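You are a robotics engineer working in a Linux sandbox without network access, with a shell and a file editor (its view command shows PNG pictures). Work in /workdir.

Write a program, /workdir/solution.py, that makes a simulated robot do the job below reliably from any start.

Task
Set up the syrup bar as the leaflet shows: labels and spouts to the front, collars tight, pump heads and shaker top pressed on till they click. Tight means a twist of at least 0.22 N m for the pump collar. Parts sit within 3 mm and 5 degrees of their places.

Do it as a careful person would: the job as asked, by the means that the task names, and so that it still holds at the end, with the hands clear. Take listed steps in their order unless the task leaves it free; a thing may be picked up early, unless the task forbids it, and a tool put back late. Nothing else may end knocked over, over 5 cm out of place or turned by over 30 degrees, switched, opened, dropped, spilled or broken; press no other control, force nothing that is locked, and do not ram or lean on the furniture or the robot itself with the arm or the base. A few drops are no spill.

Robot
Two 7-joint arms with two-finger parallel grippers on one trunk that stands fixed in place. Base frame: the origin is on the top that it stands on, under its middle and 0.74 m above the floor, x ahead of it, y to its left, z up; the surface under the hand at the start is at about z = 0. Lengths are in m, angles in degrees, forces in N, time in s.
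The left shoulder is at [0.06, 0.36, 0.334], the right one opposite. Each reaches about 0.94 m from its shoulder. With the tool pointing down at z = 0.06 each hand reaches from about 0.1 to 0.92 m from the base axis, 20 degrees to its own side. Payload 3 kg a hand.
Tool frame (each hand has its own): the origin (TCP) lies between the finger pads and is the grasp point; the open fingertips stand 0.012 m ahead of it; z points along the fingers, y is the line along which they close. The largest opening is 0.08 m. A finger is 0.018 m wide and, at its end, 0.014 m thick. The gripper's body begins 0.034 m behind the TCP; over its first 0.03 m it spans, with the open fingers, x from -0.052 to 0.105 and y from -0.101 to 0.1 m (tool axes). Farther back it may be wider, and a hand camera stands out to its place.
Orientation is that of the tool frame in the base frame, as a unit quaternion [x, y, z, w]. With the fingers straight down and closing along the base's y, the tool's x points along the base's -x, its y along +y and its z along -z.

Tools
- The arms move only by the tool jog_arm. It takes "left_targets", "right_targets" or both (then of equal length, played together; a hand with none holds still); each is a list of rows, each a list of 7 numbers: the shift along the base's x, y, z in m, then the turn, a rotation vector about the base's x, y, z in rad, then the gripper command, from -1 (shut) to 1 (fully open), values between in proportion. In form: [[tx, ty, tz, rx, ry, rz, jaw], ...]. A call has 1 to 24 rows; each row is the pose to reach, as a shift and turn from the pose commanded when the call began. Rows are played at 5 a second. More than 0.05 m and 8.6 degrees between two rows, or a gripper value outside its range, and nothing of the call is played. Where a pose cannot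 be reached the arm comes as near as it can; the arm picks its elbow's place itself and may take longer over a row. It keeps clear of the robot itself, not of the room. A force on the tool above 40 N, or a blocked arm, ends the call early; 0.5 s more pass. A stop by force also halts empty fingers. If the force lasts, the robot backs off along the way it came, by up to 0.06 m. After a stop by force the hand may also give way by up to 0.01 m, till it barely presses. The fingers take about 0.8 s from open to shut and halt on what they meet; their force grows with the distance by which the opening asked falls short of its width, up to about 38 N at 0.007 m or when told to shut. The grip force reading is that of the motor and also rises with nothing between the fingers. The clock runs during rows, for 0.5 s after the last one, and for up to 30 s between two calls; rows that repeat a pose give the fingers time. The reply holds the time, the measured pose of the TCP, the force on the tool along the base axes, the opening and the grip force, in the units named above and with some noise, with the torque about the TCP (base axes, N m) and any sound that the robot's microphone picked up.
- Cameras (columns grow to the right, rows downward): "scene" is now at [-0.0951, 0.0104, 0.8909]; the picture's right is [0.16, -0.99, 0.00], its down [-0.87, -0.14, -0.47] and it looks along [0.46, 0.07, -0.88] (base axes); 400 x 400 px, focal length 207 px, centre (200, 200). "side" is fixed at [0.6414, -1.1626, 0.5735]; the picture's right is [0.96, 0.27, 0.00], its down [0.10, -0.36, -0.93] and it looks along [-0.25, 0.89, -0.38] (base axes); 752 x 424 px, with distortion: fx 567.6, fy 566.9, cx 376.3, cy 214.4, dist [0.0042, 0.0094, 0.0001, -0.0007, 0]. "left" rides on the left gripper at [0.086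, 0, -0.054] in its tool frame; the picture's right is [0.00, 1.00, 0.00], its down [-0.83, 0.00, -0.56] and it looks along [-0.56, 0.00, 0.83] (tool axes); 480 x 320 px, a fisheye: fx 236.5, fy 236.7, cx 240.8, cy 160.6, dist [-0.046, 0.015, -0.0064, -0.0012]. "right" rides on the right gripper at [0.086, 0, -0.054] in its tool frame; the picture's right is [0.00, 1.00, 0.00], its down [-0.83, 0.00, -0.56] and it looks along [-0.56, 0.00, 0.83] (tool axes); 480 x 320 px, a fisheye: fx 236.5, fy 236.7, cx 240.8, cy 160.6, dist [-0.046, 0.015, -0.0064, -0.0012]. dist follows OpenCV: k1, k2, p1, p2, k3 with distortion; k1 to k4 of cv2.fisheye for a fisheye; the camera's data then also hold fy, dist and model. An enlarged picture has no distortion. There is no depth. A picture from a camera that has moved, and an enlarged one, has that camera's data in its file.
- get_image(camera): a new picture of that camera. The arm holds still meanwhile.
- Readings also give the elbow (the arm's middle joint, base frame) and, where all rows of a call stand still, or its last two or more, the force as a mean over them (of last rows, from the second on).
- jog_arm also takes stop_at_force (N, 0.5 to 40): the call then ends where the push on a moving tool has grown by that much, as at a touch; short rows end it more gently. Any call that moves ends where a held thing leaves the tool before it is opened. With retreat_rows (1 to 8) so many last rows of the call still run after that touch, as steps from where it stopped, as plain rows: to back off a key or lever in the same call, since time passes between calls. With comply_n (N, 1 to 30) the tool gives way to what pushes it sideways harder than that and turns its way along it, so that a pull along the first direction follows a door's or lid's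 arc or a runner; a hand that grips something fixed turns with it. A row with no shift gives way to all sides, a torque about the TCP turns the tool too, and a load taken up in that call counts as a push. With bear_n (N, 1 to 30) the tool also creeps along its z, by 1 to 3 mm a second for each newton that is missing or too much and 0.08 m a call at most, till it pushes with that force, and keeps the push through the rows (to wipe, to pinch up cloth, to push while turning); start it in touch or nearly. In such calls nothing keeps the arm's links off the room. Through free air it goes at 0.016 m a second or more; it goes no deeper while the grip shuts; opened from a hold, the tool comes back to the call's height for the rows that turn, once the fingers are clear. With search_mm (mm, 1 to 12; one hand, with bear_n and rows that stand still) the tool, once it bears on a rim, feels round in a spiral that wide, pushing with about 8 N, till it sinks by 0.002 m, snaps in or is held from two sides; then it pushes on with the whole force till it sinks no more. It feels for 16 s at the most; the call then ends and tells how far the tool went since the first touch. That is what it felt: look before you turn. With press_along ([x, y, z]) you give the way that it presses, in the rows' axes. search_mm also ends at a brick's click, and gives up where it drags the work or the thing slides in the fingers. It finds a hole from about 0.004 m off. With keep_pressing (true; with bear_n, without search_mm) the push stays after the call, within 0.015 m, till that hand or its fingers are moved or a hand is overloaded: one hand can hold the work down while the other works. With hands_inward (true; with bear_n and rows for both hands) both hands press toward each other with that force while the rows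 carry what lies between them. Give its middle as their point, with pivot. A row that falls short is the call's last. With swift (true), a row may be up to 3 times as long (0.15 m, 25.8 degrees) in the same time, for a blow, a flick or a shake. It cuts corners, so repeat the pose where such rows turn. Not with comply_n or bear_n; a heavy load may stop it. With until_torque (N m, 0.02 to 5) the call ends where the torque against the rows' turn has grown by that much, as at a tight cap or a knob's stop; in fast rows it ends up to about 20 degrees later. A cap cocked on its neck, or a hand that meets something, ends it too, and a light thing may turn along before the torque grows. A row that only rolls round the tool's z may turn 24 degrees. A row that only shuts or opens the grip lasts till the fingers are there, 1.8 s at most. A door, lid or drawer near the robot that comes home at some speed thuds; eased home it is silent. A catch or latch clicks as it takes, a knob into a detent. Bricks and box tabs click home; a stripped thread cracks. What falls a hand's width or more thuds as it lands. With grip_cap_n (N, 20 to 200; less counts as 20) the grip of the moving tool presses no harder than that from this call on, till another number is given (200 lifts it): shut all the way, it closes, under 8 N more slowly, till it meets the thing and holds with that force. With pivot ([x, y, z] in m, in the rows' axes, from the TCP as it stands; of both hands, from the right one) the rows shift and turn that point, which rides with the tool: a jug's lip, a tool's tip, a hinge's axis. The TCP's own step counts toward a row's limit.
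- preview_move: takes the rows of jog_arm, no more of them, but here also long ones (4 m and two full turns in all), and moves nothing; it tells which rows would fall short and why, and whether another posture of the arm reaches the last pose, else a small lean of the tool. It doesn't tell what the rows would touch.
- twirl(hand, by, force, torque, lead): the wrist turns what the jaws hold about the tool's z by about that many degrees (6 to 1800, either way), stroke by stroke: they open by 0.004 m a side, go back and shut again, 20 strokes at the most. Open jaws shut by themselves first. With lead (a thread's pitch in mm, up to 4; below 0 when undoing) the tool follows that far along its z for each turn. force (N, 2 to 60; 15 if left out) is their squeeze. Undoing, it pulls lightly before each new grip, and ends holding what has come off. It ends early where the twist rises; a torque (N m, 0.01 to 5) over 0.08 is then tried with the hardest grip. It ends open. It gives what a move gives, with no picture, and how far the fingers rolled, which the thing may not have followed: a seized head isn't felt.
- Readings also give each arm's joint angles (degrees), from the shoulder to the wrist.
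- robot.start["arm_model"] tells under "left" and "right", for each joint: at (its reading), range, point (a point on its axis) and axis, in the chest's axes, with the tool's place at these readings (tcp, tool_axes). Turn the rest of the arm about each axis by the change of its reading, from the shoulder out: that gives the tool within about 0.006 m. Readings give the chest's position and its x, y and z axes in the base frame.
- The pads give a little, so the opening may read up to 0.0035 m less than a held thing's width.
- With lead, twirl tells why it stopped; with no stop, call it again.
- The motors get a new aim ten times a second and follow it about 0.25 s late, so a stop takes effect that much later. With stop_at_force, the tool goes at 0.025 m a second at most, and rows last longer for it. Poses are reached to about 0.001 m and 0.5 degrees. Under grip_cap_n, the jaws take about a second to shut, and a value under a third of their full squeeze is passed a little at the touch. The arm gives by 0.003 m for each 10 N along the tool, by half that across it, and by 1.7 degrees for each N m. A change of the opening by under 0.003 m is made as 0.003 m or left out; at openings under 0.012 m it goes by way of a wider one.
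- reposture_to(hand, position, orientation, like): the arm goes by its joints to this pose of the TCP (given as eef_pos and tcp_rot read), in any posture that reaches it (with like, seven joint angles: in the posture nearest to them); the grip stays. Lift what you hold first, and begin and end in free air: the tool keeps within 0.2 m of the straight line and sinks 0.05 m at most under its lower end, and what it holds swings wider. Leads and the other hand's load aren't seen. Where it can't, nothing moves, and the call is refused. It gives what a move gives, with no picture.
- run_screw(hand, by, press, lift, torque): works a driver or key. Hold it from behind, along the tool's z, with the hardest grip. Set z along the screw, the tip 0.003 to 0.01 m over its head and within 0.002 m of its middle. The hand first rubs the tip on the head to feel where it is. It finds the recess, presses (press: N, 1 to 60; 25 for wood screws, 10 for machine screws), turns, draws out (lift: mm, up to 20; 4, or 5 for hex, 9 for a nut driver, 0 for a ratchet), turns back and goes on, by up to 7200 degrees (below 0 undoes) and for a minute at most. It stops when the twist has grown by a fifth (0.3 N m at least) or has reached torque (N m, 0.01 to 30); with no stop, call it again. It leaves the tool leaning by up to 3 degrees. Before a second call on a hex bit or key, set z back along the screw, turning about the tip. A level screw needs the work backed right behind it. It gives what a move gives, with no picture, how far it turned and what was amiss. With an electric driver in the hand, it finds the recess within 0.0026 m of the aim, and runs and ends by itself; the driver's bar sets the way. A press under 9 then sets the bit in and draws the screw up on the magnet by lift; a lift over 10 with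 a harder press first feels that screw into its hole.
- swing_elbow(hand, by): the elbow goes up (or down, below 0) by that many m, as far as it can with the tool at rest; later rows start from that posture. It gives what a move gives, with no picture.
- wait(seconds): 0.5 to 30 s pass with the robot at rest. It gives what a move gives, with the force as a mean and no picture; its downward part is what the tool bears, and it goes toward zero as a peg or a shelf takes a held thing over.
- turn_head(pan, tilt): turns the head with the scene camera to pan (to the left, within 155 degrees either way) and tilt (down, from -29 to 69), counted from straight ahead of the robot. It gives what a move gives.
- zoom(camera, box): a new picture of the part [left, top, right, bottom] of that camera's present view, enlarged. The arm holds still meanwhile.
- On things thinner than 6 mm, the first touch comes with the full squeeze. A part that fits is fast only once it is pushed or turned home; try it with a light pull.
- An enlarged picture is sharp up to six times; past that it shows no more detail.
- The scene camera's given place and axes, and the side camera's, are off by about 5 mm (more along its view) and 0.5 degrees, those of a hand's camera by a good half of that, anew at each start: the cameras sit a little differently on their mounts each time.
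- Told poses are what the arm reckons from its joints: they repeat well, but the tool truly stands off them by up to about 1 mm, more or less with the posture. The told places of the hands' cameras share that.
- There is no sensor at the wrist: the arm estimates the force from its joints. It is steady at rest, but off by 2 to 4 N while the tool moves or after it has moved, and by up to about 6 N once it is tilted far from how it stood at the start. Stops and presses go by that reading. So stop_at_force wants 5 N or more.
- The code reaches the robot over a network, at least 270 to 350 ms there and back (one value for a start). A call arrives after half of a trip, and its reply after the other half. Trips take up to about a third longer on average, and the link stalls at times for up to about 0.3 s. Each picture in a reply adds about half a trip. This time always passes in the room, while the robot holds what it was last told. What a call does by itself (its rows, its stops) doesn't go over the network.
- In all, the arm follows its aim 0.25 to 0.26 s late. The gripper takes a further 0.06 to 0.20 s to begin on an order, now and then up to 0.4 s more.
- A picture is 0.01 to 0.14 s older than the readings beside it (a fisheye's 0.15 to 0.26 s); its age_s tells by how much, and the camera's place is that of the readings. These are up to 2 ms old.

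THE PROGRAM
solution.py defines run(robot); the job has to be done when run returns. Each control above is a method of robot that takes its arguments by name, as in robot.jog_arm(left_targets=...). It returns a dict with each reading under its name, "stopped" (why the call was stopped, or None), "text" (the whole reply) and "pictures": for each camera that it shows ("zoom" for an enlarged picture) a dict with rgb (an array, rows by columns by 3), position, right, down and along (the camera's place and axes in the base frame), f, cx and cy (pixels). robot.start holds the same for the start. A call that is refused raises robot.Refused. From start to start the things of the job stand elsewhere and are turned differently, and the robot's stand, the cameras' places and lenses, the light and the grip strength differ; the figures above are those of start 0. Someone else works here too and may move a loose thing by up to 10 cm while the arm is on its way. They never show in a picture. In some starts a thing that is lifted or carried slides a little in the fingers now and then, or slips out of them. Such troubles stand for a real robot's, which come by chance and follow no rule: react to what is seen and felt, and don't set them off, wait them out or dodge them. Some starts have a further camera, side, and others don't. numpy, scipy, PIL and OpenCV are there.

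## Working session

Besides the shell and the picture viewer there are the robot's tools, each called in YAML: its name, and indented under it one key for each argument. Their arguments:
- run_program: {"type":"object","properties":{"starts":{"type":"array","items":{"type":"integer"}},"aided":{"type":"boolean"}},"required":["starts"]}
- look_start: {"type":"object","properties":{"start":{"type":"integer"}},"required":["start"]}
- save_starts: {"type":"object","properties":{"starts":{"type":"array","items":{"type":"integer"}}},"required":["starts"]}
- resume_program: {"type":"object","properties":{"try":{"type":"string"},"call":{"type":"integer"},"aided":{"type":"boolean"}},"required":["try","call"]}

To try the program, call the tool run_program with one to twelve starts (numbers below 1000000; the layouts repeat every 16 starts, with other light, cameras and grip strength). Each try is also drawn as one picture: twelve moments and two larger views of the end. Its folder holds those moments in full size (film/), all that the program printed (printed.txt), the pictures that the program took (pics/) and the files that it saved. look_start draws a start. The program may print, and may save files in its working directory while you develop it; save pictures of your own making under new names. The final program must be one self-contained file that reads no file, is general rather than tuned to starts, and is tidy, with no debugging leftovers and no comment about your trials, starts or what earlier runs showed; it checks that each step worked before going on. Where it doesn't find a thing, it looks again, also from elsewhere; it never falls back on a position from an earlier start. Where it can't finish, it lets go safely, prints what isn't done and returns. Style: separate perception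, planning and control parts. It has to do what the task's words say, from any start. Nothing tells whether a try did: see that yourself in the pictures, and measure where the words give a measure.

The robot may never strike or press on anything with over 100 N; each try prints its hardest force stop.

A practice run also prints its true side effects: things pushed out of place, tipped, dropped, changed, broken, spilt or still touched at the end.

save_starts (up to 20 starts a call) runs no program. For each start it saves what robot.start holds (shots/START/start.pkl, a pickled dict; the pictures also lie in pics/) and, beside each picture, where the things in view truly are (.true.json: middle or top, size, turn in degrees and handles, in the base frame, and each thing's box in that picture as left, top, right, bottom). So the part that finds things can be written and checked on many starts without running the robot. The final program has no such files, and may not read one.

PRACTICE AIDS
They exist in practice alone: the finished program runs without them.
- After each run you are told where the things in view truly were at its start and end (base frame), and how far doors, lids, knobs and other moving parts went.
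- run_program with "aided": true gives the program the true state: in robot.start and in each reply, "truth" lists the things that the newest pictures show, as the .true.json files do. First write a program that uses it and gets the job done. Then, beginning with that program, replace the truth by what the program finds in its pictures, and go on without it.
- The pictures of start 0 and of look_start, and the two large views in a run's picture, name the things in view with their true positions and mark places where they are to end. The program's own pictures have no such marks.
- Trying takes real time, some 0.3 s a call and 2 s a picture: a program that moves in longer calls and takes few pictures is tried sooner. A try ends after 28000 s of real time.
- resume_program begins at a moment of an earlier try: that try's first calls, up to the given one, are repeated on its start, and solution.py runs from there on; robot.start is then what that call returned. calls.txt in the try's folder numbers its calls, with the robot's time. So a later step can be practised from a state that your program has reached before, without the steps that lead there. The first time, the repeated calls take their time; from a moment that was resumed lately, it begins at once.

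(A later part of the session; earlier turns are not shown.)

```bash
cd /workdir; wc -l dev/p*.py; ls dev
```

```text
   131 dev/p0_head.py
   226 dev/p1_shapes.py
   330 dev/p2a_fit.py
   167 dev/p2b_find.py
   310 dev/p3_plan.py
   379 dev/p3b_grasp.py
   156 dev/p4_move.py
   363 dev/p5_scout.py
   438 dev/p6_job.py
  2500 total
base_x.py
build.py
chk.py
ctx
devtail.py
fitlib.py
kin.py
kin0.py
kin1.py
lf
lg
lib.py
lx
off.py
offjob.py
ov.py
ov2.py
p0_head.py
p1_shapes.py
p2a_fit.py
p2b_find.py
p3_plan.py
p3b_grasp.py
p4_move.py
p5_scout.py
p6_job.py
regress.py
show.py
smoke.py
sub.py
t1.py
t10.py
t11.py
t12.py
t12b.py
t13.py
t14.py
t15.py
t16.py
t17.py
t18.py
t19.py
t1b.py
t2.py
t20.py
t21.py
t22.py
t23.py
t24.py
t25.py
t26.py
t27.py
t28.py
t29.py
t3.py
t30.py
t31.py
t32.py
t33.py
t34.py
t35.py
t36.py
t37.py
t38.py
t39.py
t3b.py
t4.py
t40.py
t41.py
t42.py
t43.py
t44.py
t45.py
t46.py
t47.py
t48.py
t49.py
t5.py
t50.py
t51.py
t52.py
t53.py
t6.py
t7.py
t8.py
t8b.py
t9.py
t_dbg.py
t_ends.py
t_ends2.py
t_reach.py
t_sight.py
x1.py
x10.py
x11.py
x12.py
x13.py
x14.py
x15.py
x16.py
x2.py
x3.py
x_data.py
x_survey.py
```

```bash
cd /workdir; cat dev/p6_job.py
```

```text
# ======================================================================================================
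# Control, part 3: handling the parts
# ======================================================================================================

THREAD_TRAVEL, THREAD_DEGREES, COLLAR_TORQUE = 0.0065, 730, 0.4
PRESSES = (22, 33)


class Hands:
    """The skills. `retreats` holds for each hand the pose in free air that it goes back to when a step fails."""

    def __init__(self, body, room, planner, mover, scout):
        self.body, self.room, self.planner, self.mover, self.scout = body, room, planner, mover, scout
        self.loads, self.retreats = mover.loads, {}

    def straddle(self, load, picks):
        """Brings the open jaws round the thing. Returns the hand. The reach counts as failed till a grasp follows."""
        body, thing, hand, planned = self.body, load.thing, picks[0].hand, load.thing.pose
        if thing.shape is TROUGH:
            self.scout.look_at(thing, [hand])
        reach = self.mover.go(picks)
        body.grip(hand, load.hold.opening)

        def grasp():
            if load.hold.round:
                return shifted(reach.path[1], thing.pose[:3, 3] - planned[:3, 3])
            return thing.pose @ inverse(planned) @ reach.path[1]

        self.scout.inspect(hand, thing)
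        if np.linalg.norm(rotation_between(grasp(), reach.path[1])) > 25 * DEG:
            raise Trouble(f"the {thing.shape.name} is turned another way")
        self.retreats[hand] = backed(grasp(), STANDOFF)
        self.planner.failed.append(reach)
        body.glide(hand, backed(grasp(), STANDOFF - 0.02))
        body.glide(hand, grasp(), stop_at_force=10)
        self.scout.inspect(hand, thing, 0.003, 2 * DEG)
        if thing.shape is TROUGH:
            self.scout.check_ends(thing)
        body.settle(hand, grasp(), 0.0006)
        if np.linalg.norm(body.tool(hand)[:3, 3] - grasp()[:3, 3]) > 0.003:
            raise Trouble(f"the hand does not get near enough to the {thing.shape.name}")
        return hand

    def grasp(self, hand, load):
        thing = load.thing
        held = load.held if any(load.hold.skews) else inverse(self.body.tool(hand)) @ thing.pose
        spin = yaw_of(inverse(held) @ load.held)
        held = held @ upright(0, 0, 0, spin - wrap(spin, thing.shape.symmetry or 1e-6))
        self.body.grip(hand, 0.0)
        if not load.hold.fits(self.body.width(hand)):
            self.body.grip(hand, load.hold.opening)
            raise self.scout.missing(thing) if thing.fell else Trouble(f"the jaws did not close on the {thing.shape.name}")
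        jolted = thing.shape is TROUGH or load.hold is not HOLDS[thing.shape.kind]
        self.loads[hand] = replace(load, held=held, source=self.body.tool(hand) @ held, jolted=jolted)
        thing.carrier, thing.fell = None, isinstance(thing.shape, Fallen)

    def pick(self, load, picks):
        """Takes the thing and lifts it. Returns the hand."""
        hand = self.straddle(load, picks)
        self.grasp(hand, load)
        self.planner.failed.pop()
        self.retreats[hand] = raised(self.body.aims[hand], load.hold.lift)
        self.body.glide(hand, self.retreats[hand], 0.015)
        del self.retreats[hand]
        self.check_hold(hand)
        return hand

    def holds(self, hand):
        return self.loads[hand].hold.fits(self.body.width(hand))

    def check_hold(self, hand):
        if not self.holds(hand):
            raise Trouble(f"the {self.loads[hand].thing.shape.name} slipped in the fingers")

    def seating(self, hand, target):
        """The tool pose that puts the held part at the target; a round one may keep its turn."""
        load = self.loads[hand]
        if load.hold.round:
            target = pose(target[:3, 3], turn("z", yaw_of(self.body.tool(hand) @ load.held @ inverse(target))) @ target[:3, :3])
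        return target @ load.grip

    def carry(self, hand, targets, height):
        """Takes the held part to this height above one of the targets, and returns that one."""
        reach = self.mover.go(self.planner.placings(hand, self.loads[hand], targets, height))
        self.retreats[hand] = reach.path[0]
        self.check_hold(hand)
        return reach.path[1] @ self.loads[hand].held

    def bring(self, hand, site):
        """Brings the held part to just above its site. Returns the tool pose that seats it."""
        self.carry(hand, site.targets, site.looks[0])
        if site.base.shape is not STAND:
            self.scout.look_past_load(hand, site.base.thing)
        for height, lower in zip(site.looks, site.looks[1:] + (site.entry + 0.003,)):
            self.scout.inspect_load(hand, site)
            seated = self.seating(hand, site.pose)
            self.body.glide(hand, raised(seated, height))
            self.retreats[hand] = raised(seated, site.looks[0])
            self.body.glide(hand, raised(seated, lower), stop_at_force=8)
        self.body.settle(hand, raised(seated, lower), 0.0004, 0.2 * DEG if site.shape is TROUGH else 0.6 * DEG)
        return seated

    def above(self, hand, T):
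        return self.body.tool(hand)[2, 3] - T[2, 3]

    def push(self, hand, seated, force):
        self.body.push_down(hand, self.above(hand, seated), force)
        self.check_hold(hand)

    def clicked(self):
        return self.body.heard("snap", "click")

    def lower(self, hand, seated, rest, caught):
        """Lowers the held part into a hole or onto a pin as far as a light push takes it. A trough that stays with
        one side on the rim of its bed makes the hand lean."""
        self.body.sounds.clear()
        self.push(hand, seated, 7)
        if self.above(hand, seated) > rest + 0.0015:
            self.push(hand, seated, 11)
        if self.above(hand, seated) > caught and not self.clicked():
            self.body.feel_for_hole(hand)
        shape, lean = self.loads[hand].thing.shape, np.linalg.norm(rotation_between(seated, self.body.tool(hand))[:2])
        if self.above(hand, seated) > caught and not self.clicked() or shape is TROUGH and lean > 3 * DEG:
            raise Trouble(f"the {shape.name} does not go in")

    def press(self, hand, site, seated):
        """Presses the held part down on its site. Returns whether it clicked."""
        for force in PRESSES:
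            if not self.clicked():
                self.push(hand, seated, force)
        if not self.clicked() and self.above(hand, seated) > site.rest / 2:
            raise Trouble(f"the {site.shape.name} does not go home")
        return self.clicked()

    def press_by_fingertips(self, site):
        """Presses once more on the part that sits at the site. Returns whether it clicked."""
        body, lid = self.body, site.pose[:3, 3] + (site.shape.points[:, 2].max() + 0.012) * UP
        paths = [[tool_pose(lid + height * UP, heading) for height in (STANDOFF, 0.0)] for heading in SPINS]
        reach = self.mover.go(cheapest_first(reach for hand in HANDS for reach in self.planner.reaches(hand, paths, 0.0, self.room.pile(site.base.thing))))
        hand, self.retreats[reach.hand] = reach.hand, reach.path[0]
        body.grip(hand, 0.002)
        body.move(hand, raised(reach.path[1], site.entry + 0.003), stop_at_force=8)
        body.sounds.clear()
        for force in PRESSES:
            if not self.clicked():
                body.push_down(hand, self.above(hand, reach.path[1]), force)
        self.withdraw(hand)
        body.grip(hand, 0.06)
        return self.clicked()

    def screw(self, hand, site):
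        """Turns the collar between the open jaws down its thread. Returns whether it became tight. One that jams long
        before the thread's end is turned back and started anew."""
        body, lowest, turned = self.body, site.pose[2, 3] + 0.0205, 0
        for _ in range(5):
            to_go = THREAD_TRAVEL * np.clip(1 - turned / THREAD_DEGREES, 0, 1)
            body.move(hand, raised(body.aims[hand], lowest + to_go + 0.0015 - body.tool(hand)[2, 3]), stop_at_force=8)
            reply = body.twirl(hand, by=900, force=22, torque=COLLAR_TORQUE, lead=float(max(0.2, 400 * (to_go + 0.0015))))
            turned += abs(reply["fingers rolled"])
            if "torque asked for" in (reply["stopped"] or ""):
                if turned > 0.7 * THREAD_DEGREES:
                    return True
                body.twirl(hand, by=-float(turned + 90), force=30, torque=2 * COLLAR_TORQUE, lead=-1000 * THREAD_TRAVEL * 360 / THREAD_DEGREES)
                turned = 0
        return False

    def straighten(self, hand, site):
        """Turns the head between the open jaws on its pump till its spout points to the front."""
        head = site.thing
        for _ in range(3):
            self.scout.inspect(hand, head, 0.003, 15 * DEG)
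            if abs(site.twist(head)) < 2.5 * DEG:
                return
            turned = head.pose @ upright(0, 0, 0, site.twist(head))
            self.body.grip(hand, 0.0)
            self.body.move(hand, turned @ inverse(head.pose) @ self.body.aims[hand])
            self.body.grip(hand, HOLDS[HEAD].opening)
            head.pose = turned

    def let_go(self, hand):
        load = self.loads[hand]
        thing, T = load.thing, self.body.tool(hand) @ load.held
        self.body.grip(hand, load.hold.opening)
        self.loads[hand], self.retreats[hand] = None, backed(self.body.tool(hand), STANDOFF)
        if thing.fell and lean_of(T) > 45 * DEG:
            thing.shape, T = thing.shape.righted, T @ thing.shape.rest
        thing.pose = upright(*T[:3, 3], yaw_of(T))

    def withdraw(self, hand):
        self.body.glide(hand, backed(self.body.aims[hand], STANDOFF))
        del self.retreats[hand]

    def put_by(self, hand, targets=()):
        """Sets the held part down at one of these poses, or else at any free spot or where it came from."""
        load = self.loads[hand]
        thing, height = load.thing, load.hold.lift
        target = self.carry(hand, targets or sum(self.planner.rests(thing), []) + [load.source], height)
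        with suppress(Trouble):
            self.scout.inspect_load(hand)
        seated = self.seating(hand, target)
        self.body.glide(hand, raised(seated, height))
        self.body.move(hand, raised(seated, 0.03 if thing.shape.kind is PUMP else 0.012), stop_at_force=8)
        if thing.fell and thing.shape.kind is not PUMP:
            self.body.move(hand, seated, 0.002, stop_at_force=7)
        else:
            self.lower(hand, seated, 0.02, 0.02)
        self.let_go(hand)
        thing.put_by, thing.carrier = True, self.room.all(RACK)[0] if thing.shape is PUMP else None
        thing.pose[2, 3] = RACKED_Z if thing.carrier else 0.0 if thing.fell else target[2, 3]
        self.withdraw(hand)

    def note_fall(self, hand):
        """Takes the hand's part for lost, somewhere below the hand. A pump that falls over its hole drops back into it."""
        load, self.loads[hand] = self.loads[hand], None
        thing = load.thing
        thing.pose, thing.fell = upright(*self.body.tool(hand)[:2, 3]), True
        if thing.shape is PUMP and apart(thing.pose, load.source) < 0.01:
            thing.pose, thing.carrier = load.source, self.room.all(RACK)[0]
        else:
            self.room.lose(thing)

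    def recover(self):
        """After a failed step: notes what has fallen, and brings the hands back into free air. A part that has slid so far
        that the jaws hold it at another width is to be put by."""
        for hand, load in self.loads.items():
            if load:
                self.body.grip(hand, 0.0)
            if load and self.body.width(hand) < load.hold.width / 2:
                self.note_fall(hand)
            elif load:
                load.jolted = True
                if not self.holds(hand):
                    load.hold, load.tries, load.thing.fell = replace(load.hold, width=self.body.width(hand)), 0, True
            if hand in self.retreats:
                self.body.move(hand, self.retreats.pop(hand))

    def give_up(self):
        """Sets down what is still held, on a free spot or else on what lies below, and parks the arms."""
        with suppress(Trouble):
            self.recover()
        for hand in filter(self.loads.get, HANDS):
            with suppress(Trouble):
                self.put_by(hand)
            with suppress(Trouble):
                if self.loads[hand]:
                    self.body.move(hand, raised(self.body.aims[hand], -self.body.tool(hand)[2, 3]), stop_at_force=7)
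                    self.let_go(hand)
                    self.withdraw(hand)
        with suppress(Trouble):
            self.mover.park_both()


# ======================================================================================================
# Control, part 4: the job
# ======================================================================================================

ATTEMPTS, EASY = 10, 8.5


class Job:
    def __init__(self, robot):
        self.body, self.room = Body(robot), Room()
        self.planner = Planner(self.body, self.room)
        self.mover = Mover(self.body, self.planner)
        self.scout = Scout(self.body, self.room, self.planner, self.mover)
        self.hands = Hands(self.body, self.room, self.planner, self.mover, self.scout)
        self.sites = []

    def tidy(self, site):
        """Finds what is lost, and stands up what has fallen over."""
        for kind in [thing.shape.kind for thing in self.room.lost if not thing.carrier]:
            self.scout.find(kind)
        for thing in [thing for thing in self.room.things if thing.shape.kind in FALLEN]:
            for turns in range(6):
                if thing.fell and not thing.carrier:
                    self.scout.identify(thing)
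                if isinstance(thing.shape, Fallen) and not (turns < 5 and (self.relay(thing, np.inf) or self.make_way(thing, site))):
                    raise Trouble(f"the {thing.shape.name} has fallen and can't be stood up")

    def loose(self, site):
        """The parts that could go to the site, the nearest first."""
        self.tidy(site)
        if all(thing.placed for thing in self.room.all(site.shape)):
            self.scout.find(RACK if site.shape is PUMP else site.shape)
        return sorted((thing for thing in self.room.all(site.shape) if not thing.placed), key=lambda thing: apart(thing.pose, site.pose))

    def fetch(self, site):
        """Picks up a part for the site, by way of a free spot where no one grip serves well. Returns the hand."""
        holds = [HOLDS[site.shape]] + (MAKESHIFTS[TROUGH] if site.shape is TROUGH else [])
        for limit in (EASY, 1.5 * EASY, np.inf, np.inf):
            things = self.loose(site)
            if site.shape in FLASKS:
                self.scout.read_label(things[0])
            for thing in things:
                plan = self.planner.transfer(thing, holds, site.targets, site.looks[0], limit)
                if plan:
                    return self.hands.pick(*plan)
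            fresh = [thing for thing in things if not thing.put_by and thing.shape is not PUMP]
            if not any(self.relay(thing, limit) for thing in fresh) and limit == np.inf and not self.make_way(things[0], site):
                self.relay(things[0], limit)
        raise Trouble(f"the {site.shape.name} is out of reach")

    def relay(self, thing, limit, shunned=()):
        """Takes the thing to a free spot, well away from the solids `shunned`. Returns whether there is a way to do so that
        costs less than `limit`."""
        holds = [HOLDS[thing.shape]] + MAKESHIFTS.get(thing.shape, [])
        for targets in self.planner.rests(thing, shunned) if self.planner.within_reach(thing, holds) else ():
            plan = self.planner.transfer(thing, holds, targets, holds[0].lift, limit + 1)
            if plan:
                self.hands.put_by(self.hands.pick(replace(plan[0], tries=0), plan[1]), targets)
                return True
        return False

    def make_way(self, part, site):
        """Puts by the loose thing that is most in the way of taking the part to its site. Returns whether there was one."""
        wanted = moved(part.shape.bulk, part.pose) + moved(part.shape.bulk, site.pose)
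        gaps = {thing: distances(wanted, thing.pose[:3, 3]).min() for thing in self.room.things
                if thing.shape in HOLDS and not thing.carrier and thing is not part}
        near = sorted((thing for thing in gaps if gaps[thing] < ELBOW_ROOM), key=lambda thing: gaps[thing] - thing.shape.points[:, 2].max())
        return any(self.relay(thing, np.inf, wanted) for thing in near)

    def take(self, site):
        """Returns a hand that holds a part for the site. One that has had its tries is put by, and the stand is measured anew."""
        for hand, load in self.hands.loads.items():
            if load and load.tries:
                return hand
            if load:
                self.hands.put_by(hand)
                if site.base.shape is STAND:
                    self.scout.look_at(site.stand, [hand])
        return self.fetch(site)

    def mount(self, site):
        """Puts a part into the site and makes it fast."""
        hands, hand = self.hands, self.take(site)
        thing = hands.loads[hand].thing
        hands.loads[hand].tries -= 1
        seated = hands.bring(hand, site)
        hands.lower(hand, seated, site.rest, site.caught)
        site.fast = site.shape in (HEAD, TOP) and hands.press(hand, site, seated)
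        hands.let_go(hand)
        thing.pose = upright(*site.pose[:3, 3], yaw_of(thing.pose))
        if site.shape not in (COLLAR, HEAD, TOP):
            hands.withdraw(hand)
            self.check(hand, site, thing)
            site.take(thing)
            site.done = True
            return
        site.take(thing)
        if site.shape is COLLAR:
            site.done = hands.screw(hand, site)
        elif site.shape is HEAD:
            hands.straighten(hand, site)
        hands.withdraw(hand)

    def review(self, site):
        """Looks at a head or a top from above. Presses it again if it has not clicked, and turns a head right."""
        thing, site.done = site.thing, False
        site.fast = site.fast or self.hands.press_by_fingertips(site)
        for _ in range(3):
            self.scout.look_at(thing)
            site.done = site.fast and (site.shape is TOP or abs(site.twist(thing)) < 3.5 * DEG)
            if site.done or not site.fast:
                return
            plan = self.planner.transfer(thing, [HOLDS[HEAD]], site.targets, site.looks[0])
            if not plan:
                raise Trouble("the pump head is out of reach")
            hand = self.hands.straddle(*plan)
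            self.hands.straighten(hand, site)
            self.hands.withdraw(hand)

    def check(self, hand, site, thing):
        """Looks whether a part that has been set in stands right; if not, it stays a loose part."""
        try:
            self.scout.inspect(hand, thing, 0.008)
        except Missing:
            self.scout.look_at(thing)
        if thing.shape in FLASKS:
            self.scout.read_label(thing, by_sight=True)
        turned = thing.shape in FLASKS and abs(site.twist(thing)) > 4.5 * DEG
        if turned or apart(thing.pose, site.pose) > 0.005:
            raise Trouble(f"the {thing.shape.name} does not stand right")

    def miss(self, thing, site):
        """Takes a thing that was not seen for moved, along with its pile. What is on the stand gets a second look
        first, and then a part just set on is taken to have fallen off."""
        if thing.bottom.shape is STAND and self.scout.misses(thing.shape, thing.pose) < 2:
            return
        if thing is site.thing and not site.fast:
            site.vacate()
        if thing.fell:
            thing.carrier = None
        for hand in filter(self.hands.loads.get, HANDS):
            self.hands.put_by(hand)
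        self.room.lose(thing.bottom)

    def fill(self, site):
        """Tries till the site has its part, getting over what goes wrong on the way."""
        last = None
        for _ in range(ATTEMPTS):
            try:
                self.hands.recover()
                if isinstance(last, Missing):
                    self.miss(last.thing, site)
                if not site.thing:
                    self.mount(site)
                if site.shape in (HEAD, TOP):
                    self.review(site)
                return
            except Trouble as trouble:
                print(f"{site.name}: {trouble}")
                last = trouble
        raise Trouble(f"the {site.name} could not be fitted")

    def explore(self):
        for _ in range(3):
            try:
                self.sites = leaflet_steps(self.scout.explore())
                return
            except Trouble as trouble:
                print(f"looking round: {trouble}")
        raise Trouble("the table could not be surveyed")


def run(robot):
    job = Job(robot)
    try:
        job.explore()
        for site in job.sites + [site for site in job.sites if site.shape is HEAD]:
            job.fill(site)
        job.mover.park_both()
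    except Trouble as trouble:
        print(f"Stopped: {trouble}.")
        job.hands.give_up()
    undone = [site.name for site in job.sites or leaflet_steps(None) if not site.done]
    print(f"Not done, or not confirmed: {', '.join(undone)}." if undone else "The syrup bar is set up.")
```

```bash
cd /workdir; cat dev/x16.py; W=200 dev/ctx 043_start213 'did not get through' 14 40; grep -A14 Traceback runs/043_start213/log.txt | cut -c1-200
```

```text
def experiment(robot):
    job = Job(robot); job.explore()
    site = job.sites[0]; seating = Hands.seating
    k = int(abs(robot.start['left_eef_pos'][0]) * 1e4) % 4
    offsets = [(0, 0.0045), (0.001, 0.0035), (0.004, 0.001), (0, 0.006), (0, -0.004), (-0.003, 0.003), (0.0, 0.003), (0.006, 0)]
    state = dict(off=None)
    def bad(self, hand, target):
        if state['off'] is not None and target[2, 3] > 0.01:
            target = shifted(target, site.stand.pose[:3, :3] @ np.r_[state['off'], 0])
        return seating(self, hand, target)
    Hands.seating = bad
    lower = Hands.lower
    def logged(self, hand, seated, *a):
        try: lower(self, hand, seated, *a)
        finally:
            log('   LOWERED', state['off'], 'above', round(self.above(hand, seated) * 1000, 1), 'turn', np.degrees(rotation_between(seated, self.body.tool(hand))).round(1), [(t['centre'], t['yaw'], t['tilt']) for t in SPY.truth if 'trough' in t['name']])
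            state['off'] = None
    Hands.lower = logged
    for off in offsets[2 * k:] + offsets[:2 * k]:
        state['off'] = off; log('OFFSET', off)
        job.fill(site)
        thing = site.thing; site.vacate(); thing.fell = False
        plan = job.planner.transfer(thing, [HOLDS[TROUGH]] + MAKESHIFTS[TROUGH], site.targets, site.looks[0])
        if not plan: break
 #234 measure drip trough 0.65 142 moved [ 0. 0. -0.1] -0.2 ERR [-0.4 0.3 -0.1] yaw -0.6 tilt 0.0/0
#243 jog l d=[-0.2 -0.4 0.1] j=-0.55 n=1 p [0.325 -0.0124 0.0381] F [-0.1 0.7 1.0] w 0.0175 0.1 
#244 jog l d=[-0.4 -0.2 -0.1] j=-0.55 n=1 p [0.324 -0.0136 0.0381] F [0.6 1.1 1.1] w 0.0175 0.1 
#245 jog l d=[ 0.2 0.5 -0.1] j=-0.55 n=1 p [0.3238 -0.0127 0.0381] F [0.4 1.4 0.8] w 0.0175 0.1 
#246 jog l d=[0. 0. 0.] j=-1.00 n=1 p [0.3255 -0.0124 0.0381] F [2.8 1.3 0.4] w 0.0027 30.9 
#247 jog l d=[ 0. 0. 60.] j=-1.00 n=4 p [0.3245 -0.0128 0.0975] F [-2.1 -0.4 -0.3] w 0.0 23.6 stopped in row 4: the held thing left the tool; the commanded pose is now the measured one
!! drip trough: the hand did not get through
#248 jog l d=[0. 0. 0.] j=-1.00 n=1 p [0.3245 -0.0127 0.0974] F [-2.1 -0.3 -0.4] w 0.0 24.3 
#249 jog l d=[-0.5 -0.2 0.3] j=-1.00 n=1 p [0.3245 -0.0127 0.0974] F [-2.1 -0.4 -0.3] w 0.0 23.8 
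#250 rep l p [0.3663 0.0591 0.2737] F [-0.3 0.1 -0.2] w 0.0 24.3 dq 0 
#251 rep l p [0.3659 0.0588 0.2147] F [0.1 -0.1 0.5] w 0.0 23.9 dq 0 
#253 rep l p [0.4891 0.1215 0.2039] F [-1.8 -0.5 -1.0] w 0.0 24.6 dq 2 
#255 rep l p [0.3897 0.2062 0.8423] F [-0.6 1.2 -0.2] w 0.0 23.9 dq 3 
#264 rep r p [0.6385 -0.8222 0.4949] F [0.1 0.1 -1.2] w 0.08 0.1 dq 3 
#265 rep r p [0.6908 -0.8122 0.2149] F [-0.6 1.4 -1.3] w 0.08 0.0 dq 0 
#267 rep r p [0.6905 -0.7693 0.2147] F [-0.6 -0.1 -0.8] w 0.08 0.1 dq 1 
#269 rep r p [0.6732 -0.6365 0.5185] F [-0.5 1.1 0.0] w 0.08 0.1 dq 2 
#270 rep r p [0.6879 -0.172 0.5854] F [-1.0 1.0 -1.4] w 0.08 0.0 dq 0 
#271 rep r p [0.3433 0.3266 0.2048] F [0.4 1.2 -0.7] w 0.08 0.3 dq 1 
#272 rep r p [0.241 0.3497 0.1456] F [-0.1 1.4 0.2] w 0.08 0.1 dq 0 
#274 rep r p [0.5443 -0.0225 0.7085] F [-0.3 0.8 0.1] w 0.08 0.0 dq 2 
#275 rep r p [0.4236 -0.3608 0.8427] F [-0.5 0.3 -2.1] w 0.08 0.2 dq 6 
#276 rep l p [0.6401 0.1824 0.2638] F [-0.5 0.1 -0.3] w 0.0 24.4 dq 2 
#277 rep l p [0.6404 0.1824 0.2041] F [-0.3 0.0 0.4] w 0.0 24.5 dq 2 
#279 rep l p [0.641 0.1827 0.2643] F [-0.1 -0.4 0.1] w 0.0 24.1 dq 0 
#280 rep l p [0.3899 0.2063 0.842] F [-1.1 -0.4 0.7] w 0.0 24.2 dq 3 
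#281 rep r p [0.4783 -0.4289 0.2043] F [0.2 -0.3 -0.7] w 0.08 0.2 dq 4 
#283 rep r p [0.4784 -0.4287 0.2638] F [0.9 0.0 -0.4] w 0.08 0.0 dq 0 
#284 rep r p [0.64 -0.3315 0.1455] F [-1.2 2.4 -1.1] w 0.08 0.0 dq 0 
#286 rep r p [0.1008 -0.6899 0.2361] F [-0.9 0.8 -0.3] w 0.08 0.0 dq 2 
#287 rep r p [0.1 -0.6902 0.1762] F [0.7 0.8 -0.6] w 0.08 0.1 dq 2 
Traceback (most recent call last):
  File "solution.py", line 2592, in run
    (globals().get('experiment') or _run)(SPY)
    ~~~~~~~~~~~~~~~~~~~~~~~~~~~~~~~~~~~~~^^^^^
  File "solution.py", line 2640, in experiment
    job.fill(site)
    ~~~~~~~~^^^^^^
  File "solution.py", line 2574, in _logged_fill
    r = _fill(self, site, *a)
  File "solution.py", line 2477, in fill
    raise Trouble(f"the {site.name} could not be fitted")
<run_path>.Trouble: the drip trough could not be fitted

!! n _logged_fill
    r = _fill(self, site, *a)
```

```bash
cd /workdir; cp -r dev dev_bak13; cat dev/p5_scout.py
```

```text
# ======================================================================================================
# Control, part 2: getting about, and looking for things
# ======================================================================================================

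INVENTORY = {STAND: 1, RACK: 1, **{flask: 1 for flask in FLASKS}, SHAKER: 1, TROUGH: 1, COLLAR: 4, HEAD: 4, TOP: 1, PUMP: 4}
SURE, LIKELY, DOUBTFUL, PRINTED = 0.75, 0.55, 0.42, 0.17
GLIMPSE, FULL_VIEW = 180, 250
LEAST_SUPPORT = {SHAKER: 0.28, FALLEN[SHAKER][0]: 0.3, LYING_PUMP: 0.55}


class NoWay(Trouble):
    """The arm can't be brought to where it is wanted."""


class Missing(Trouble):
    def __init__(self, thing):
        super().__init__(f"the {thing.shape.name} is not where it was")
        self.thing = thing


class Mover:
    """Takes the hands about the room, with what they carry."""

    def __init__(self, body, planner):
        self.body, self.planner = body, planner
        self.loads = {hand: None for hand in HANDS}

    def space(self, hand):
        other = self.body.posture(OTHER[hand])
        if self.loads[hand]:
            return self.planner.carrying(hand, other, self.loads[hand])
        return self.planner.space(hand, other, opening=self.body.width(hand))

    def steer(self, hand, goal, slack):
        """Takes the tool by rows along the line that a move of the joints to the goal would give it, provided that the
        joints end within `slack` of that goal."""
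        arm, start = self.body.arms[hand], self.body.posture(hand)
        steps = np.linspace(0, 1, int(np.abs(goal - start).max() / (20 * DEG)) + 2)[:, None]
        poses = arm.tool(start + steps * (goal - start))
        return (np.abs(arm.follow(start[None], poses)[0][-1, 0] - goal).max() < slack and self.space(hand).allows(start, poses)
                and all(self.body.move(hand, T) for T in poses[1:]))

    def travel(self, hand, goal):
        """Returns whether the tool got to where the posture has it. A move that the robot refuses is made by rows or in part."""
        for _ in range(6):
            way = [] if self.body.is_at(hand, goal) else self.space(hand).way(self.body.posture(hand), goal)
            if way is None:
                return False
            refused = next((q for q in way if not self.body.reposture(hand, q)), None)
            if refused is None:
                return True
            start = self.body.posture(hand)
            if self.steer(hand, refused, np.inf if refused is way[-1] else 35 * DEG):
                if refused is way[-1]:
                    return True
            elif not any(self.body.reposture(hand, start + share * (refused - start)) for share in (0.5, 0.25, 0.12)):
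                return False
        return False

    def park(self, hand):
        if not any(self.travel(hand, posture) for posture in self.planner.parks(hand)):
            raise Trouble(f"there is no way to park the {hand} arm")

    def park_both(self):
        for hand in sorted(HANDS, key=lambda hand: self.body.tool(hand)[2, 3]):
            self.park(hand)

    def go(self, reaches):
        """Goes to the start of the first of these reaches that there is a way to, and returns it."""
        for reach in reaches[:8]:
            hand = reach.hand
            self.planner.failed.append(reach)
            if self.travel(OTHER[hand], reach.park) and self.travel(hand, reach.posture):
                if self.body.is_at(hand, reach.posture) or reach.space.allows(self.body.posture(hand), reach.path):
                    return self.planner.failed.pop()
        raise NoWay("there is no way to get there")


class Scout:
    """Finds the things, and keeps their poses in the room up to date."""

    def __init__(self, body, room, planner, mover):
        self.body, self.room, self.planner, self.mover = body, room, planner, mover
        self.cameras = Cameras(body, room)
        self.doubts, self.faint, self.vacant, self.stand_seen_by = [], [], [], {}
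        self.ground = lattice(np.arange(0.04, 0.72, 0.03), np.arange(-0.8, 0.82, 0.03), [0.01])
        self.unseen = np.ones(len(self.ground), bool)
        extent = body.arms["left"].balls(np.array([body.posture("left"), PARKS["left"][0]]), ARM_BALLS)[..., 1] + ARM_BALLS[:, 4]
        room.area[1, 1] = extent.max() + 0.03

    def explore(self):
        """Learns the room and the cameras' mounts, and finds all parts. Returns the stand."""
        body, room = self.body, self.room
        room.unknown_height = 0.27
        self.mover.park_both()
        stand = self.find_stand()
        room.unknown_height = 0.17
        for hand in HANDS:
            self.calibrate_hand(hand, stand)
        self.mover.park_both()
        picture = self.cameras.overview()
        picture.blockers = body.shadow("scene")
        seen = locate(STAND, stand.pose, picture, 0.025, 1 * DEG, UNCALIBRATED)
        self.cameras.mounts["scene"] = calibrate(STAND, [picture], [seen.pose], known=stand.pose)[1]
        room.things = [stand]
        self.find_furniture(picture)
        picture.blockers += room.blockers()
        self.take_stock(picture, room.area)
        self.search(INVENTORY)
        self.trust_faint()
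        room.unknown_height = 0.0
        return stand

    def find_furniture(self, picture):
        self.room.area = table_edges(picture, table_colour(picture, np.array([[0.1, 0.5], [-0.45, 0.4]])))
        self.room.things.append(Thing(LEAFLET, spot_leaflet(picture, self.room.area).pose))

    def find_stand(self):
        for pan, tilt in ((0, 62), (15, 56), (-15, 56)):
            self.body.call("turn_head", pan=pan, tilt=tilt)
            picture, self.room.things = self.cameras.overview(), []
            self.find_furniture(picture)
            for score, T in spot(STAND, picture, self.room.area, 1, self.room.bulk(), UNCALIBRATED):
                if score > DOUBTFUL:
                    return self.room.add(STAND, upright(*T[:2, 3], 0, yaw_of(T)))
        raise Trouble("the stand is not to be seen")

    def calibrate_hand(self, hand, stand):
        """Learns a hand camera's mount from two opposite views of the stand, between which only the wrist turns."""
        above, axis = stand.pose[:3, 3] + 0.2 * UP, yaw_of(stand.pose)
        paths = [[tool_pose(above, first + way * angle) for angle in (0, np.pi / 2, np.pi)]
                 for first in axis + np.radians([0, 180, 20, 160, 200, 340]) for way in (1, -1)]
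        path = self.mover.go(self.planner.reaches(hand, paths)).path
        pictures, fits = [], []
        for turns in ([], path[1:]):
            for T in turns:
                self.body.glide(hand, T)
            pictures.append(self.cameras.closeup(hand, apply(self.body.tool(hand), [[-0.06, 0, 0.18]]), 0.125, [stand]))
            guesses = [stand.pose] if fits or hand != HANDS[0] else [stand.pose, stand.pose @ upright(0, 0, 0, np.pi)]
            fits.append(max((locate(STAND, T, pictures[-1], 0.024, 1.5 * DEG, UNCALIBRATED) for T in guesses), key=lambda fit: fit.support))
            stand.pose = upright(*fits[-1].pose[:2, 3], 0, yaw_of(fits[-1].pose))
        stand.pose, self.cameras.mounts[hand] = calibrate(STAND, pictures, [fit.pose for fit in fits])
        self.stand_seen_by[hand] = stand.pose

    def lacking(self, shape):
        return INVENTORY[shape.kind] - len(self.room.all(shape.kind))

    def misses(self, shape, T):
        """How often a close look has failed to show such a thing at this place."""
        return sum(shape.kind is other.kind and apart(T, place) < 0.01 for other, place in self.vacant)

    def missing(self, thing):
        self.vacant.append((thing.shape, thing.pose))
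        return Missing(thing)

    def is_ruled_out(self, shape, T, picture):
        """A sighting from afar, or of a fallen part, does not count where a close look has shown that no such thing is there."""
        return self.misses(shape, T) > (0 if picture.camera == "scene" else 1 if isinstance(shape, Fallen) else np.inf)

    def sightings(self, kind, picture, area):
        """The best (score, shape, pose) for the lacking things of a kind, which may lie any way up if one of them fell."""
        fell, count = any(thing.fell and thing.shape.kind is kind for thing in self.room.lost), self.lacking(kind)
        shapes = [shape for shape in [kind] + FALLEN.get(kind, []) * fell if shape in PAINTS]
        found = [(score, shape, T) for shape in shapes for score, T in spot(shape, picture, area, count, self.room.bulk())[:count + 1]]
        return sorted(found, key=lambda sighting: -sighting[0])

    def take_stock(self, picture, area):
        """Adds the things that are still lacking and that the picture shows in and about the area."""
        around = np.clip(area + [-0.06, 0.06], *self.room.area.T[..., None])
        for kind in filter(self.lacking, INVENTORY):
            for score, shape, T in self.sightings(kind, picture, around):
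                if not self.room.has_room_for(shape, T) or self.is_ruled_out(shape, T, picture):
                    continue
                if score > (SURE if shape is kind or picture.camera == "scene" else LIKELY) and self.lacking(kind):
                    self.room.add(shape, upright(*T[:2, 3], 0, yaw_of(T))).signs = label_signs(T, picture) if shape in FLASKS else {}
                    picture.blockers += moved(shape.opaque, T)
                    continue
                if score > DOUBTFUL and (picture.camera == "scene" or apart(T, upright(*area.mean(1))) > 0.07):
                    self.doubts.append((score, shape, T))
                if score > LIKELY and picture.camera != "scene":
                    self.faint.append((score, shape, T))
        inside = ((self.ground[:, :2] > area[:, 0]) & (self.ground[:, :2] < area[:, 1])).all(1)
        self.unseen &= ~(inside & picture.shows(picture.project(self.ground), 20) & ~hidden(self.ground, picture.eye, picture.blockers, -0.012))

    def trust_faint(self):
        """Where a whole search has shown a thing nowhere for sure, takes its best sighting from close by."""
        for _, shape, T in sorted(self.faint, key=lambda sighting: -sighting[0]):
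            if self.lacking(shape) and self.room.has_room_for(shape, T) and not self.misses(shape, T):
                self.room.add(shape, upright(*T[:2, 3], 0, yaw_of(T)))
        self.faint = []

    def lookout(self):
        """The next point worth a close look: a doubtful sighting, else the middle of the largest patch not yet seen."""
        self.doubts = sorted((doubt for doubt in self.doubts if self.lacking(doubt[1])), key=lambda doubt: doubt[0])
        if self.doubts:
            return self.doubts.pop()[2][:3, 3] + 0.02 * UP
        left = self.room.area[1, 1]
        bases = [cylinder(0.085, (0, 0.3), *arm.base[:2, 3]) for arm in self.body.arms.values()] + HEAD_POST[:1]
        points = self.ground[self.unseen & (np.abs(self.ground[:, 1] - left + 0.65) < 0.6) & (distances(self.room.bulk() + bases, self.ground).min(1) > 0.015)]
        if not len(points):
            return None
        worth = np.exp(-(np.linalg.norm(points[:, :2] - (0.25, left - 0.65), axis=1) / 0.45) ** 2)
        return points[((np.linalg.norm(points[:, None] - points, axis=-1) < 0.09) @ worth).argmax()]

    def search(self, shapes, looks=18):
        """Looks about with the hand cameras till none of these shapes is lacking, or nothing is left to look at."""
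        for _ in range(looks):
            point = self.lookout() if any(map(self.lacking, shapes)) else None
            if point is None:
                return
            self.unseen &= np.linalg.norm(self.ground - point, axis=1) > 0.035
            with suppress(NoWay):
                self.look_round(self.mover.go(self.planner.views(point, SPINS, 0.3)).hand, point)

    def find(self, shape):
        """Looks for a lacking thing: first round the place where it was lost, then all over the table."""
        room, self.faint = self.room, []
        solids = shape.bulk + [solid for thing in room.lost for solid in moved(thing.shape.bulk, thing.pose)]
        room.unknown_height = max(solid.frame[2, 3] + solid.half[2] for solid in solids) + 0.01
        for thing in room.lost:
            self.doubts.append((1.0, thing.shape, thing.pose))
            self.unseen |= np.linalg.norm(self.ground[:, :2] - thing.pose[:2, 3], axis=1) < 0.13
        try:
            self.search([shape], 2)
            for _ in range(2):
                if self.lacking(shape):
                    self.mover.park_both()
                    self.take_stock(self.cameras.overview(), room.area)
                    self.search([shape], 10)
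                    self.trust_faint()
                    self.unseen |= bool(self.lacking(shape))
        finally:
            room.unknown_height = 0.0
        if self.lacking(shape):
            for thing in room.lost:
                thing.fell = len(room.pile(thing.bottom)) == 1
            raise Trouble(f"a {shape.name} is not to be found")

    def look_round(self, hand, point, reach=0.12):
        area = np.column_stack([point[:2] - reach, np.minimum(point[:2] + reach, self.room.area[:, 1])])
        self.take_stock(self.cameras.closeup(hand, point[None], reach + 0.02), area)

    def looks_of(self, thing):
        """The shape that a thing shows: a pump's collar counts as a part of it."""
        return COLLARED_PUMP if thing.shape is PUMP and len(self.room.pile(thing)) > 1 else thing.shape

    def expected_pose(self, thing, hand):
        """Where a hand's camera should see the thing. The arms may disagree by as much as a wall of the stand is thick."""
        own = self.stand_seen_by.get(hand, thing.pose) if thing.shape is STAND else thing.pose
        return own if apart(own, thing.pose) < 0.005 else thing.pose

    def measure(self, thing, picture, radius, swing):
        """Updates the thing's pose from the picture. One that was found again where it seemed missing may show less clearly.
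        A glimpse of the stand corrects its pose by a little at most, and only a full view is remembered."""
        shape, expected = self.looks_of(thing), self.expected_pose(thing, picture.camera)
        fit = relocate(shape, expected, picture, radius, swing)
        least = LEAST_SUPPORT.get(shape, 0.4) * (1 if thing.fell else max(0.6, 0.8 ** self.misses(shape, thing.pose)))
        if fit.support < least or len(fit.sure) < 40:
            raise self.missing(thing)
        measured = upright(*fit.pose[:2, 3], thing.pose[2, 3], yaw_of(fit.pose))
        if shape is STAND and fit.sure.sum() > FULL_VIEW:
            self.stand_seen_by[picture.camera] = measured
        elif shape is STAND and fit.sure.sum() < GLIMPSE and apart(measured, expected) > 0.0015:
            measured = expected
        self.room.move(thing, measured)
        if shape in FLASKS:
            for quarter, sign in label_signs(measured, picture).items():
                thing.signs[quarter] = max(sign, thing.signs.get(quarter, 0))

    def inspect(self, hand, thing, radius=0.012, swing=6 * DEG):
        """Measures a thing in a close-up of its own."""
        poses = turned_poses([thing.pose]) if thing.shape is HEAD else [thing.pose]
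        points = np.vstack([apply(T, thing.shape.points) for T in poses])
        self.measure(thing, self.cameras.closeup(hand, points, radius + 0.004, [thing]), radius, swing)

    def check_ends(self, trough):
        """Looks with the head's camera whether the trough has been moved along its length: a hand at its wall sees neither end."""
        fit = locate(TROUGH, trough.pose, self.cameras.overview([trough]), 0.004)
        ends = fit.sure[np.abs(fit.across @ trough.pose[:3, 0]) > 0.7]
        if len(ends) > 15 and ends.mean() < 0.36 and not self.misses(TROUGH, trough.pose):
            raise self.missing(trough)

    def inspect_load(self, hand, site=None):
        """Measures how the hand holds its part, and in the same picture where the base of its site stands."""
        tool, load = self.body.tool(hand), self.mover.loads[hand]
        thing = load.thing
        points, shown = apply(tool @ load.held, thing.shape.points), [thing]
        if site:
            base = site.base.thing
            there = apply(base.pose, base.shape.points)
            points = np.vstack([points, there[np.linalg.norm(there - site.pose[:3, 3], axis=1) < (0.06 if base.shape is PUMP else 0.16)]])
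            shown += self.room.pile(base) if base.shape is PUMP else [base]
        picture = self.cameras.closeup(hand, points, 0.008, shown)
        fit = locate_in_hand(thing.shape, tool @ load.held, tool, picture, load.jolted)
        if fit.support < 0.25:
            raise Trouble(f"the {thing.shape.name} is not seen in the hand")
        thing.pose, load.held = fit.pose, inverse(tool) @ fit.pose
        if site:
            picture.blockers += moved(thing.shape.bulk + thing.shape.opaque, thing.pose)
            self.measure(base, picture, 0.005, 1 * DEG if base.shape is STAND else 4 * DEG)

    def look_past_load(self, hand, base):
        """Shifts the hand, where that is needed for its camera to see the base past the part that it holds."""
        tool, load = self.body.aims[hand], self.mover.loads[hand]
        side, space, lens = tool[:3, 1], self.mover.space(hand), self.cameras.lenses[hand]
        riding = self.body.hand_shadow(hand) + moved(load.thing.shape.opaque, tool @ load.held)
        shifts = [0 * side, 0.018 * side, -0.018 * side] + [distance * np.cross(side, UP) for distance in (0.02, 0.04, 0.06)]
        counts = np.zeros(len(shifts))
        for k, shift in enumerate(shifts):
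            if k == 0 or space.allows(self.body.posture(hand), [shifted(tool, shift / 2), shifted(tool, shift)]):
                lens.pose = shifted(tool, shift) @ CAMERA_ON_TOOL
                lens.blockers = moved(riding, pose(shift)) + self.room.blockers([load.thing] + self.room.pile(base))
                counts[k] = len(Outline(self.looks_of(base), base.pose, lens).points)
        choice = np.argmax(counts >= 0.75 * counts.max())
        if choice:
            self.body.glide(hand, shifted(tool, shifts[choice]))

    def look_at(self, thing, hands=HANDS):
        """Measures a thing from a view of its own: the trough from its side, where both its ends show."""
        headings = yaw_of(thing.pose) + np.radians([90, -90, 70, 110, -70, -110]) if thing.shape is TROUGH else SPINS
        point = apply(thing.pose, thing.shape.lid * UP)
        self.inspect(self.mover.go(self.planner.views(point, headings, 0.24, hands, [thing])).hand, thing, 0.022)

    def identify(self, thing):
        """Finds out how a part lies that fell. A view along it tells its ends apart."""
        kind = thing.shape.kind
        for _ in range(2):
            axis, point = yaw_of(thing.pose), apply(thing.pose, thing.shape.lid * UP)
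            views = partial(self.planner.views, point, distance=0.22, without=[thing])
            hand = self.mover.go(views(axis + np.radians([0, 180, 25, 205, -25, 155])) or views(SPINS)).hand
            picture = self.cameras.closeup(hand, apply(thing.pose, thing.shape.points), 0.03, [thing])
            fits = [(0.03 * (shape is thing.shape and not yaw), shape, locate(shape, thing.pose @ upright(0, 0, 0, yaw), picture, 0.025, np.pi / 2))
                    for shape in [kind] + FALLEN[kind] for yaw in (0, np.pi) if yaw < shape.symmetry or not yaw]
            _, thing.shape, fit = max(fits, key=lambda guess: guess[0] + guess[2].support)
            thing.pose = upright(*fit.pose[:2, 3], 0, yaw_of(fit.pose))
            self.measure(thing, picture, 0.002, 2 * DEG)
            thing.fell = thing.shape is not kind
            if not thing.fell or abs(wrap(yaw_of(thing.pose) - axis, np.pi)) < 30 * DEG:
                return

    def read_label(self, flask, by_sight=False):
        """Looks at a flask till the face with its label is known, and makes that face its front. Unless the label has to
        be known `by_sight`, three blank faces tell where it is."""
        for _ in range(7):
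            unseen = [quarter for quarter in range(4) if quarter not in flask.signs]
            printed = [quarter for quarter, sign in flask.signs.items() if sign > PRINTED]
            if printed or len(unseen) == 1 and not by_sight:
                front = max(printed, key=flask.signs.get) if printed else unseen[0]
                flask.pose = flask.pose @ upright(0, 0, 0, front * np.pi / 2)
                flask.signs = {(quarter - front) % 4: sign for quarter, sign in flask.signs.items()}
                return
            if not unseen:
                flask.signs = {}
                continue
            toward = [yaw_of(flask.pose) + (quarter + 1) * np.pi / 2 for quarter in unseen]
            point, views = flask.pose[:3, 3] + 0.06 * UP, []
            for wanted in (2, 1):
                headings = [h for h in yaw_of(flask.pose) + np.arange(8) * np.pi / 4 if (np.cos(h - np.array(toward)) > 0.5).sum() >= wanted]
                views += [replace(view, cost=view.cost - 2 * wanted) for view in self.planner.views(point, headings, 0.25, HANDS, [flask], (10 * DEG, 0.0, 25 * DEG))]
            self.inspect(self.mover.go(cheapest_first(views)).hand, flask)
        raise Trouble(f"the label of the {flask.shape.name} is not to be seen")
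```

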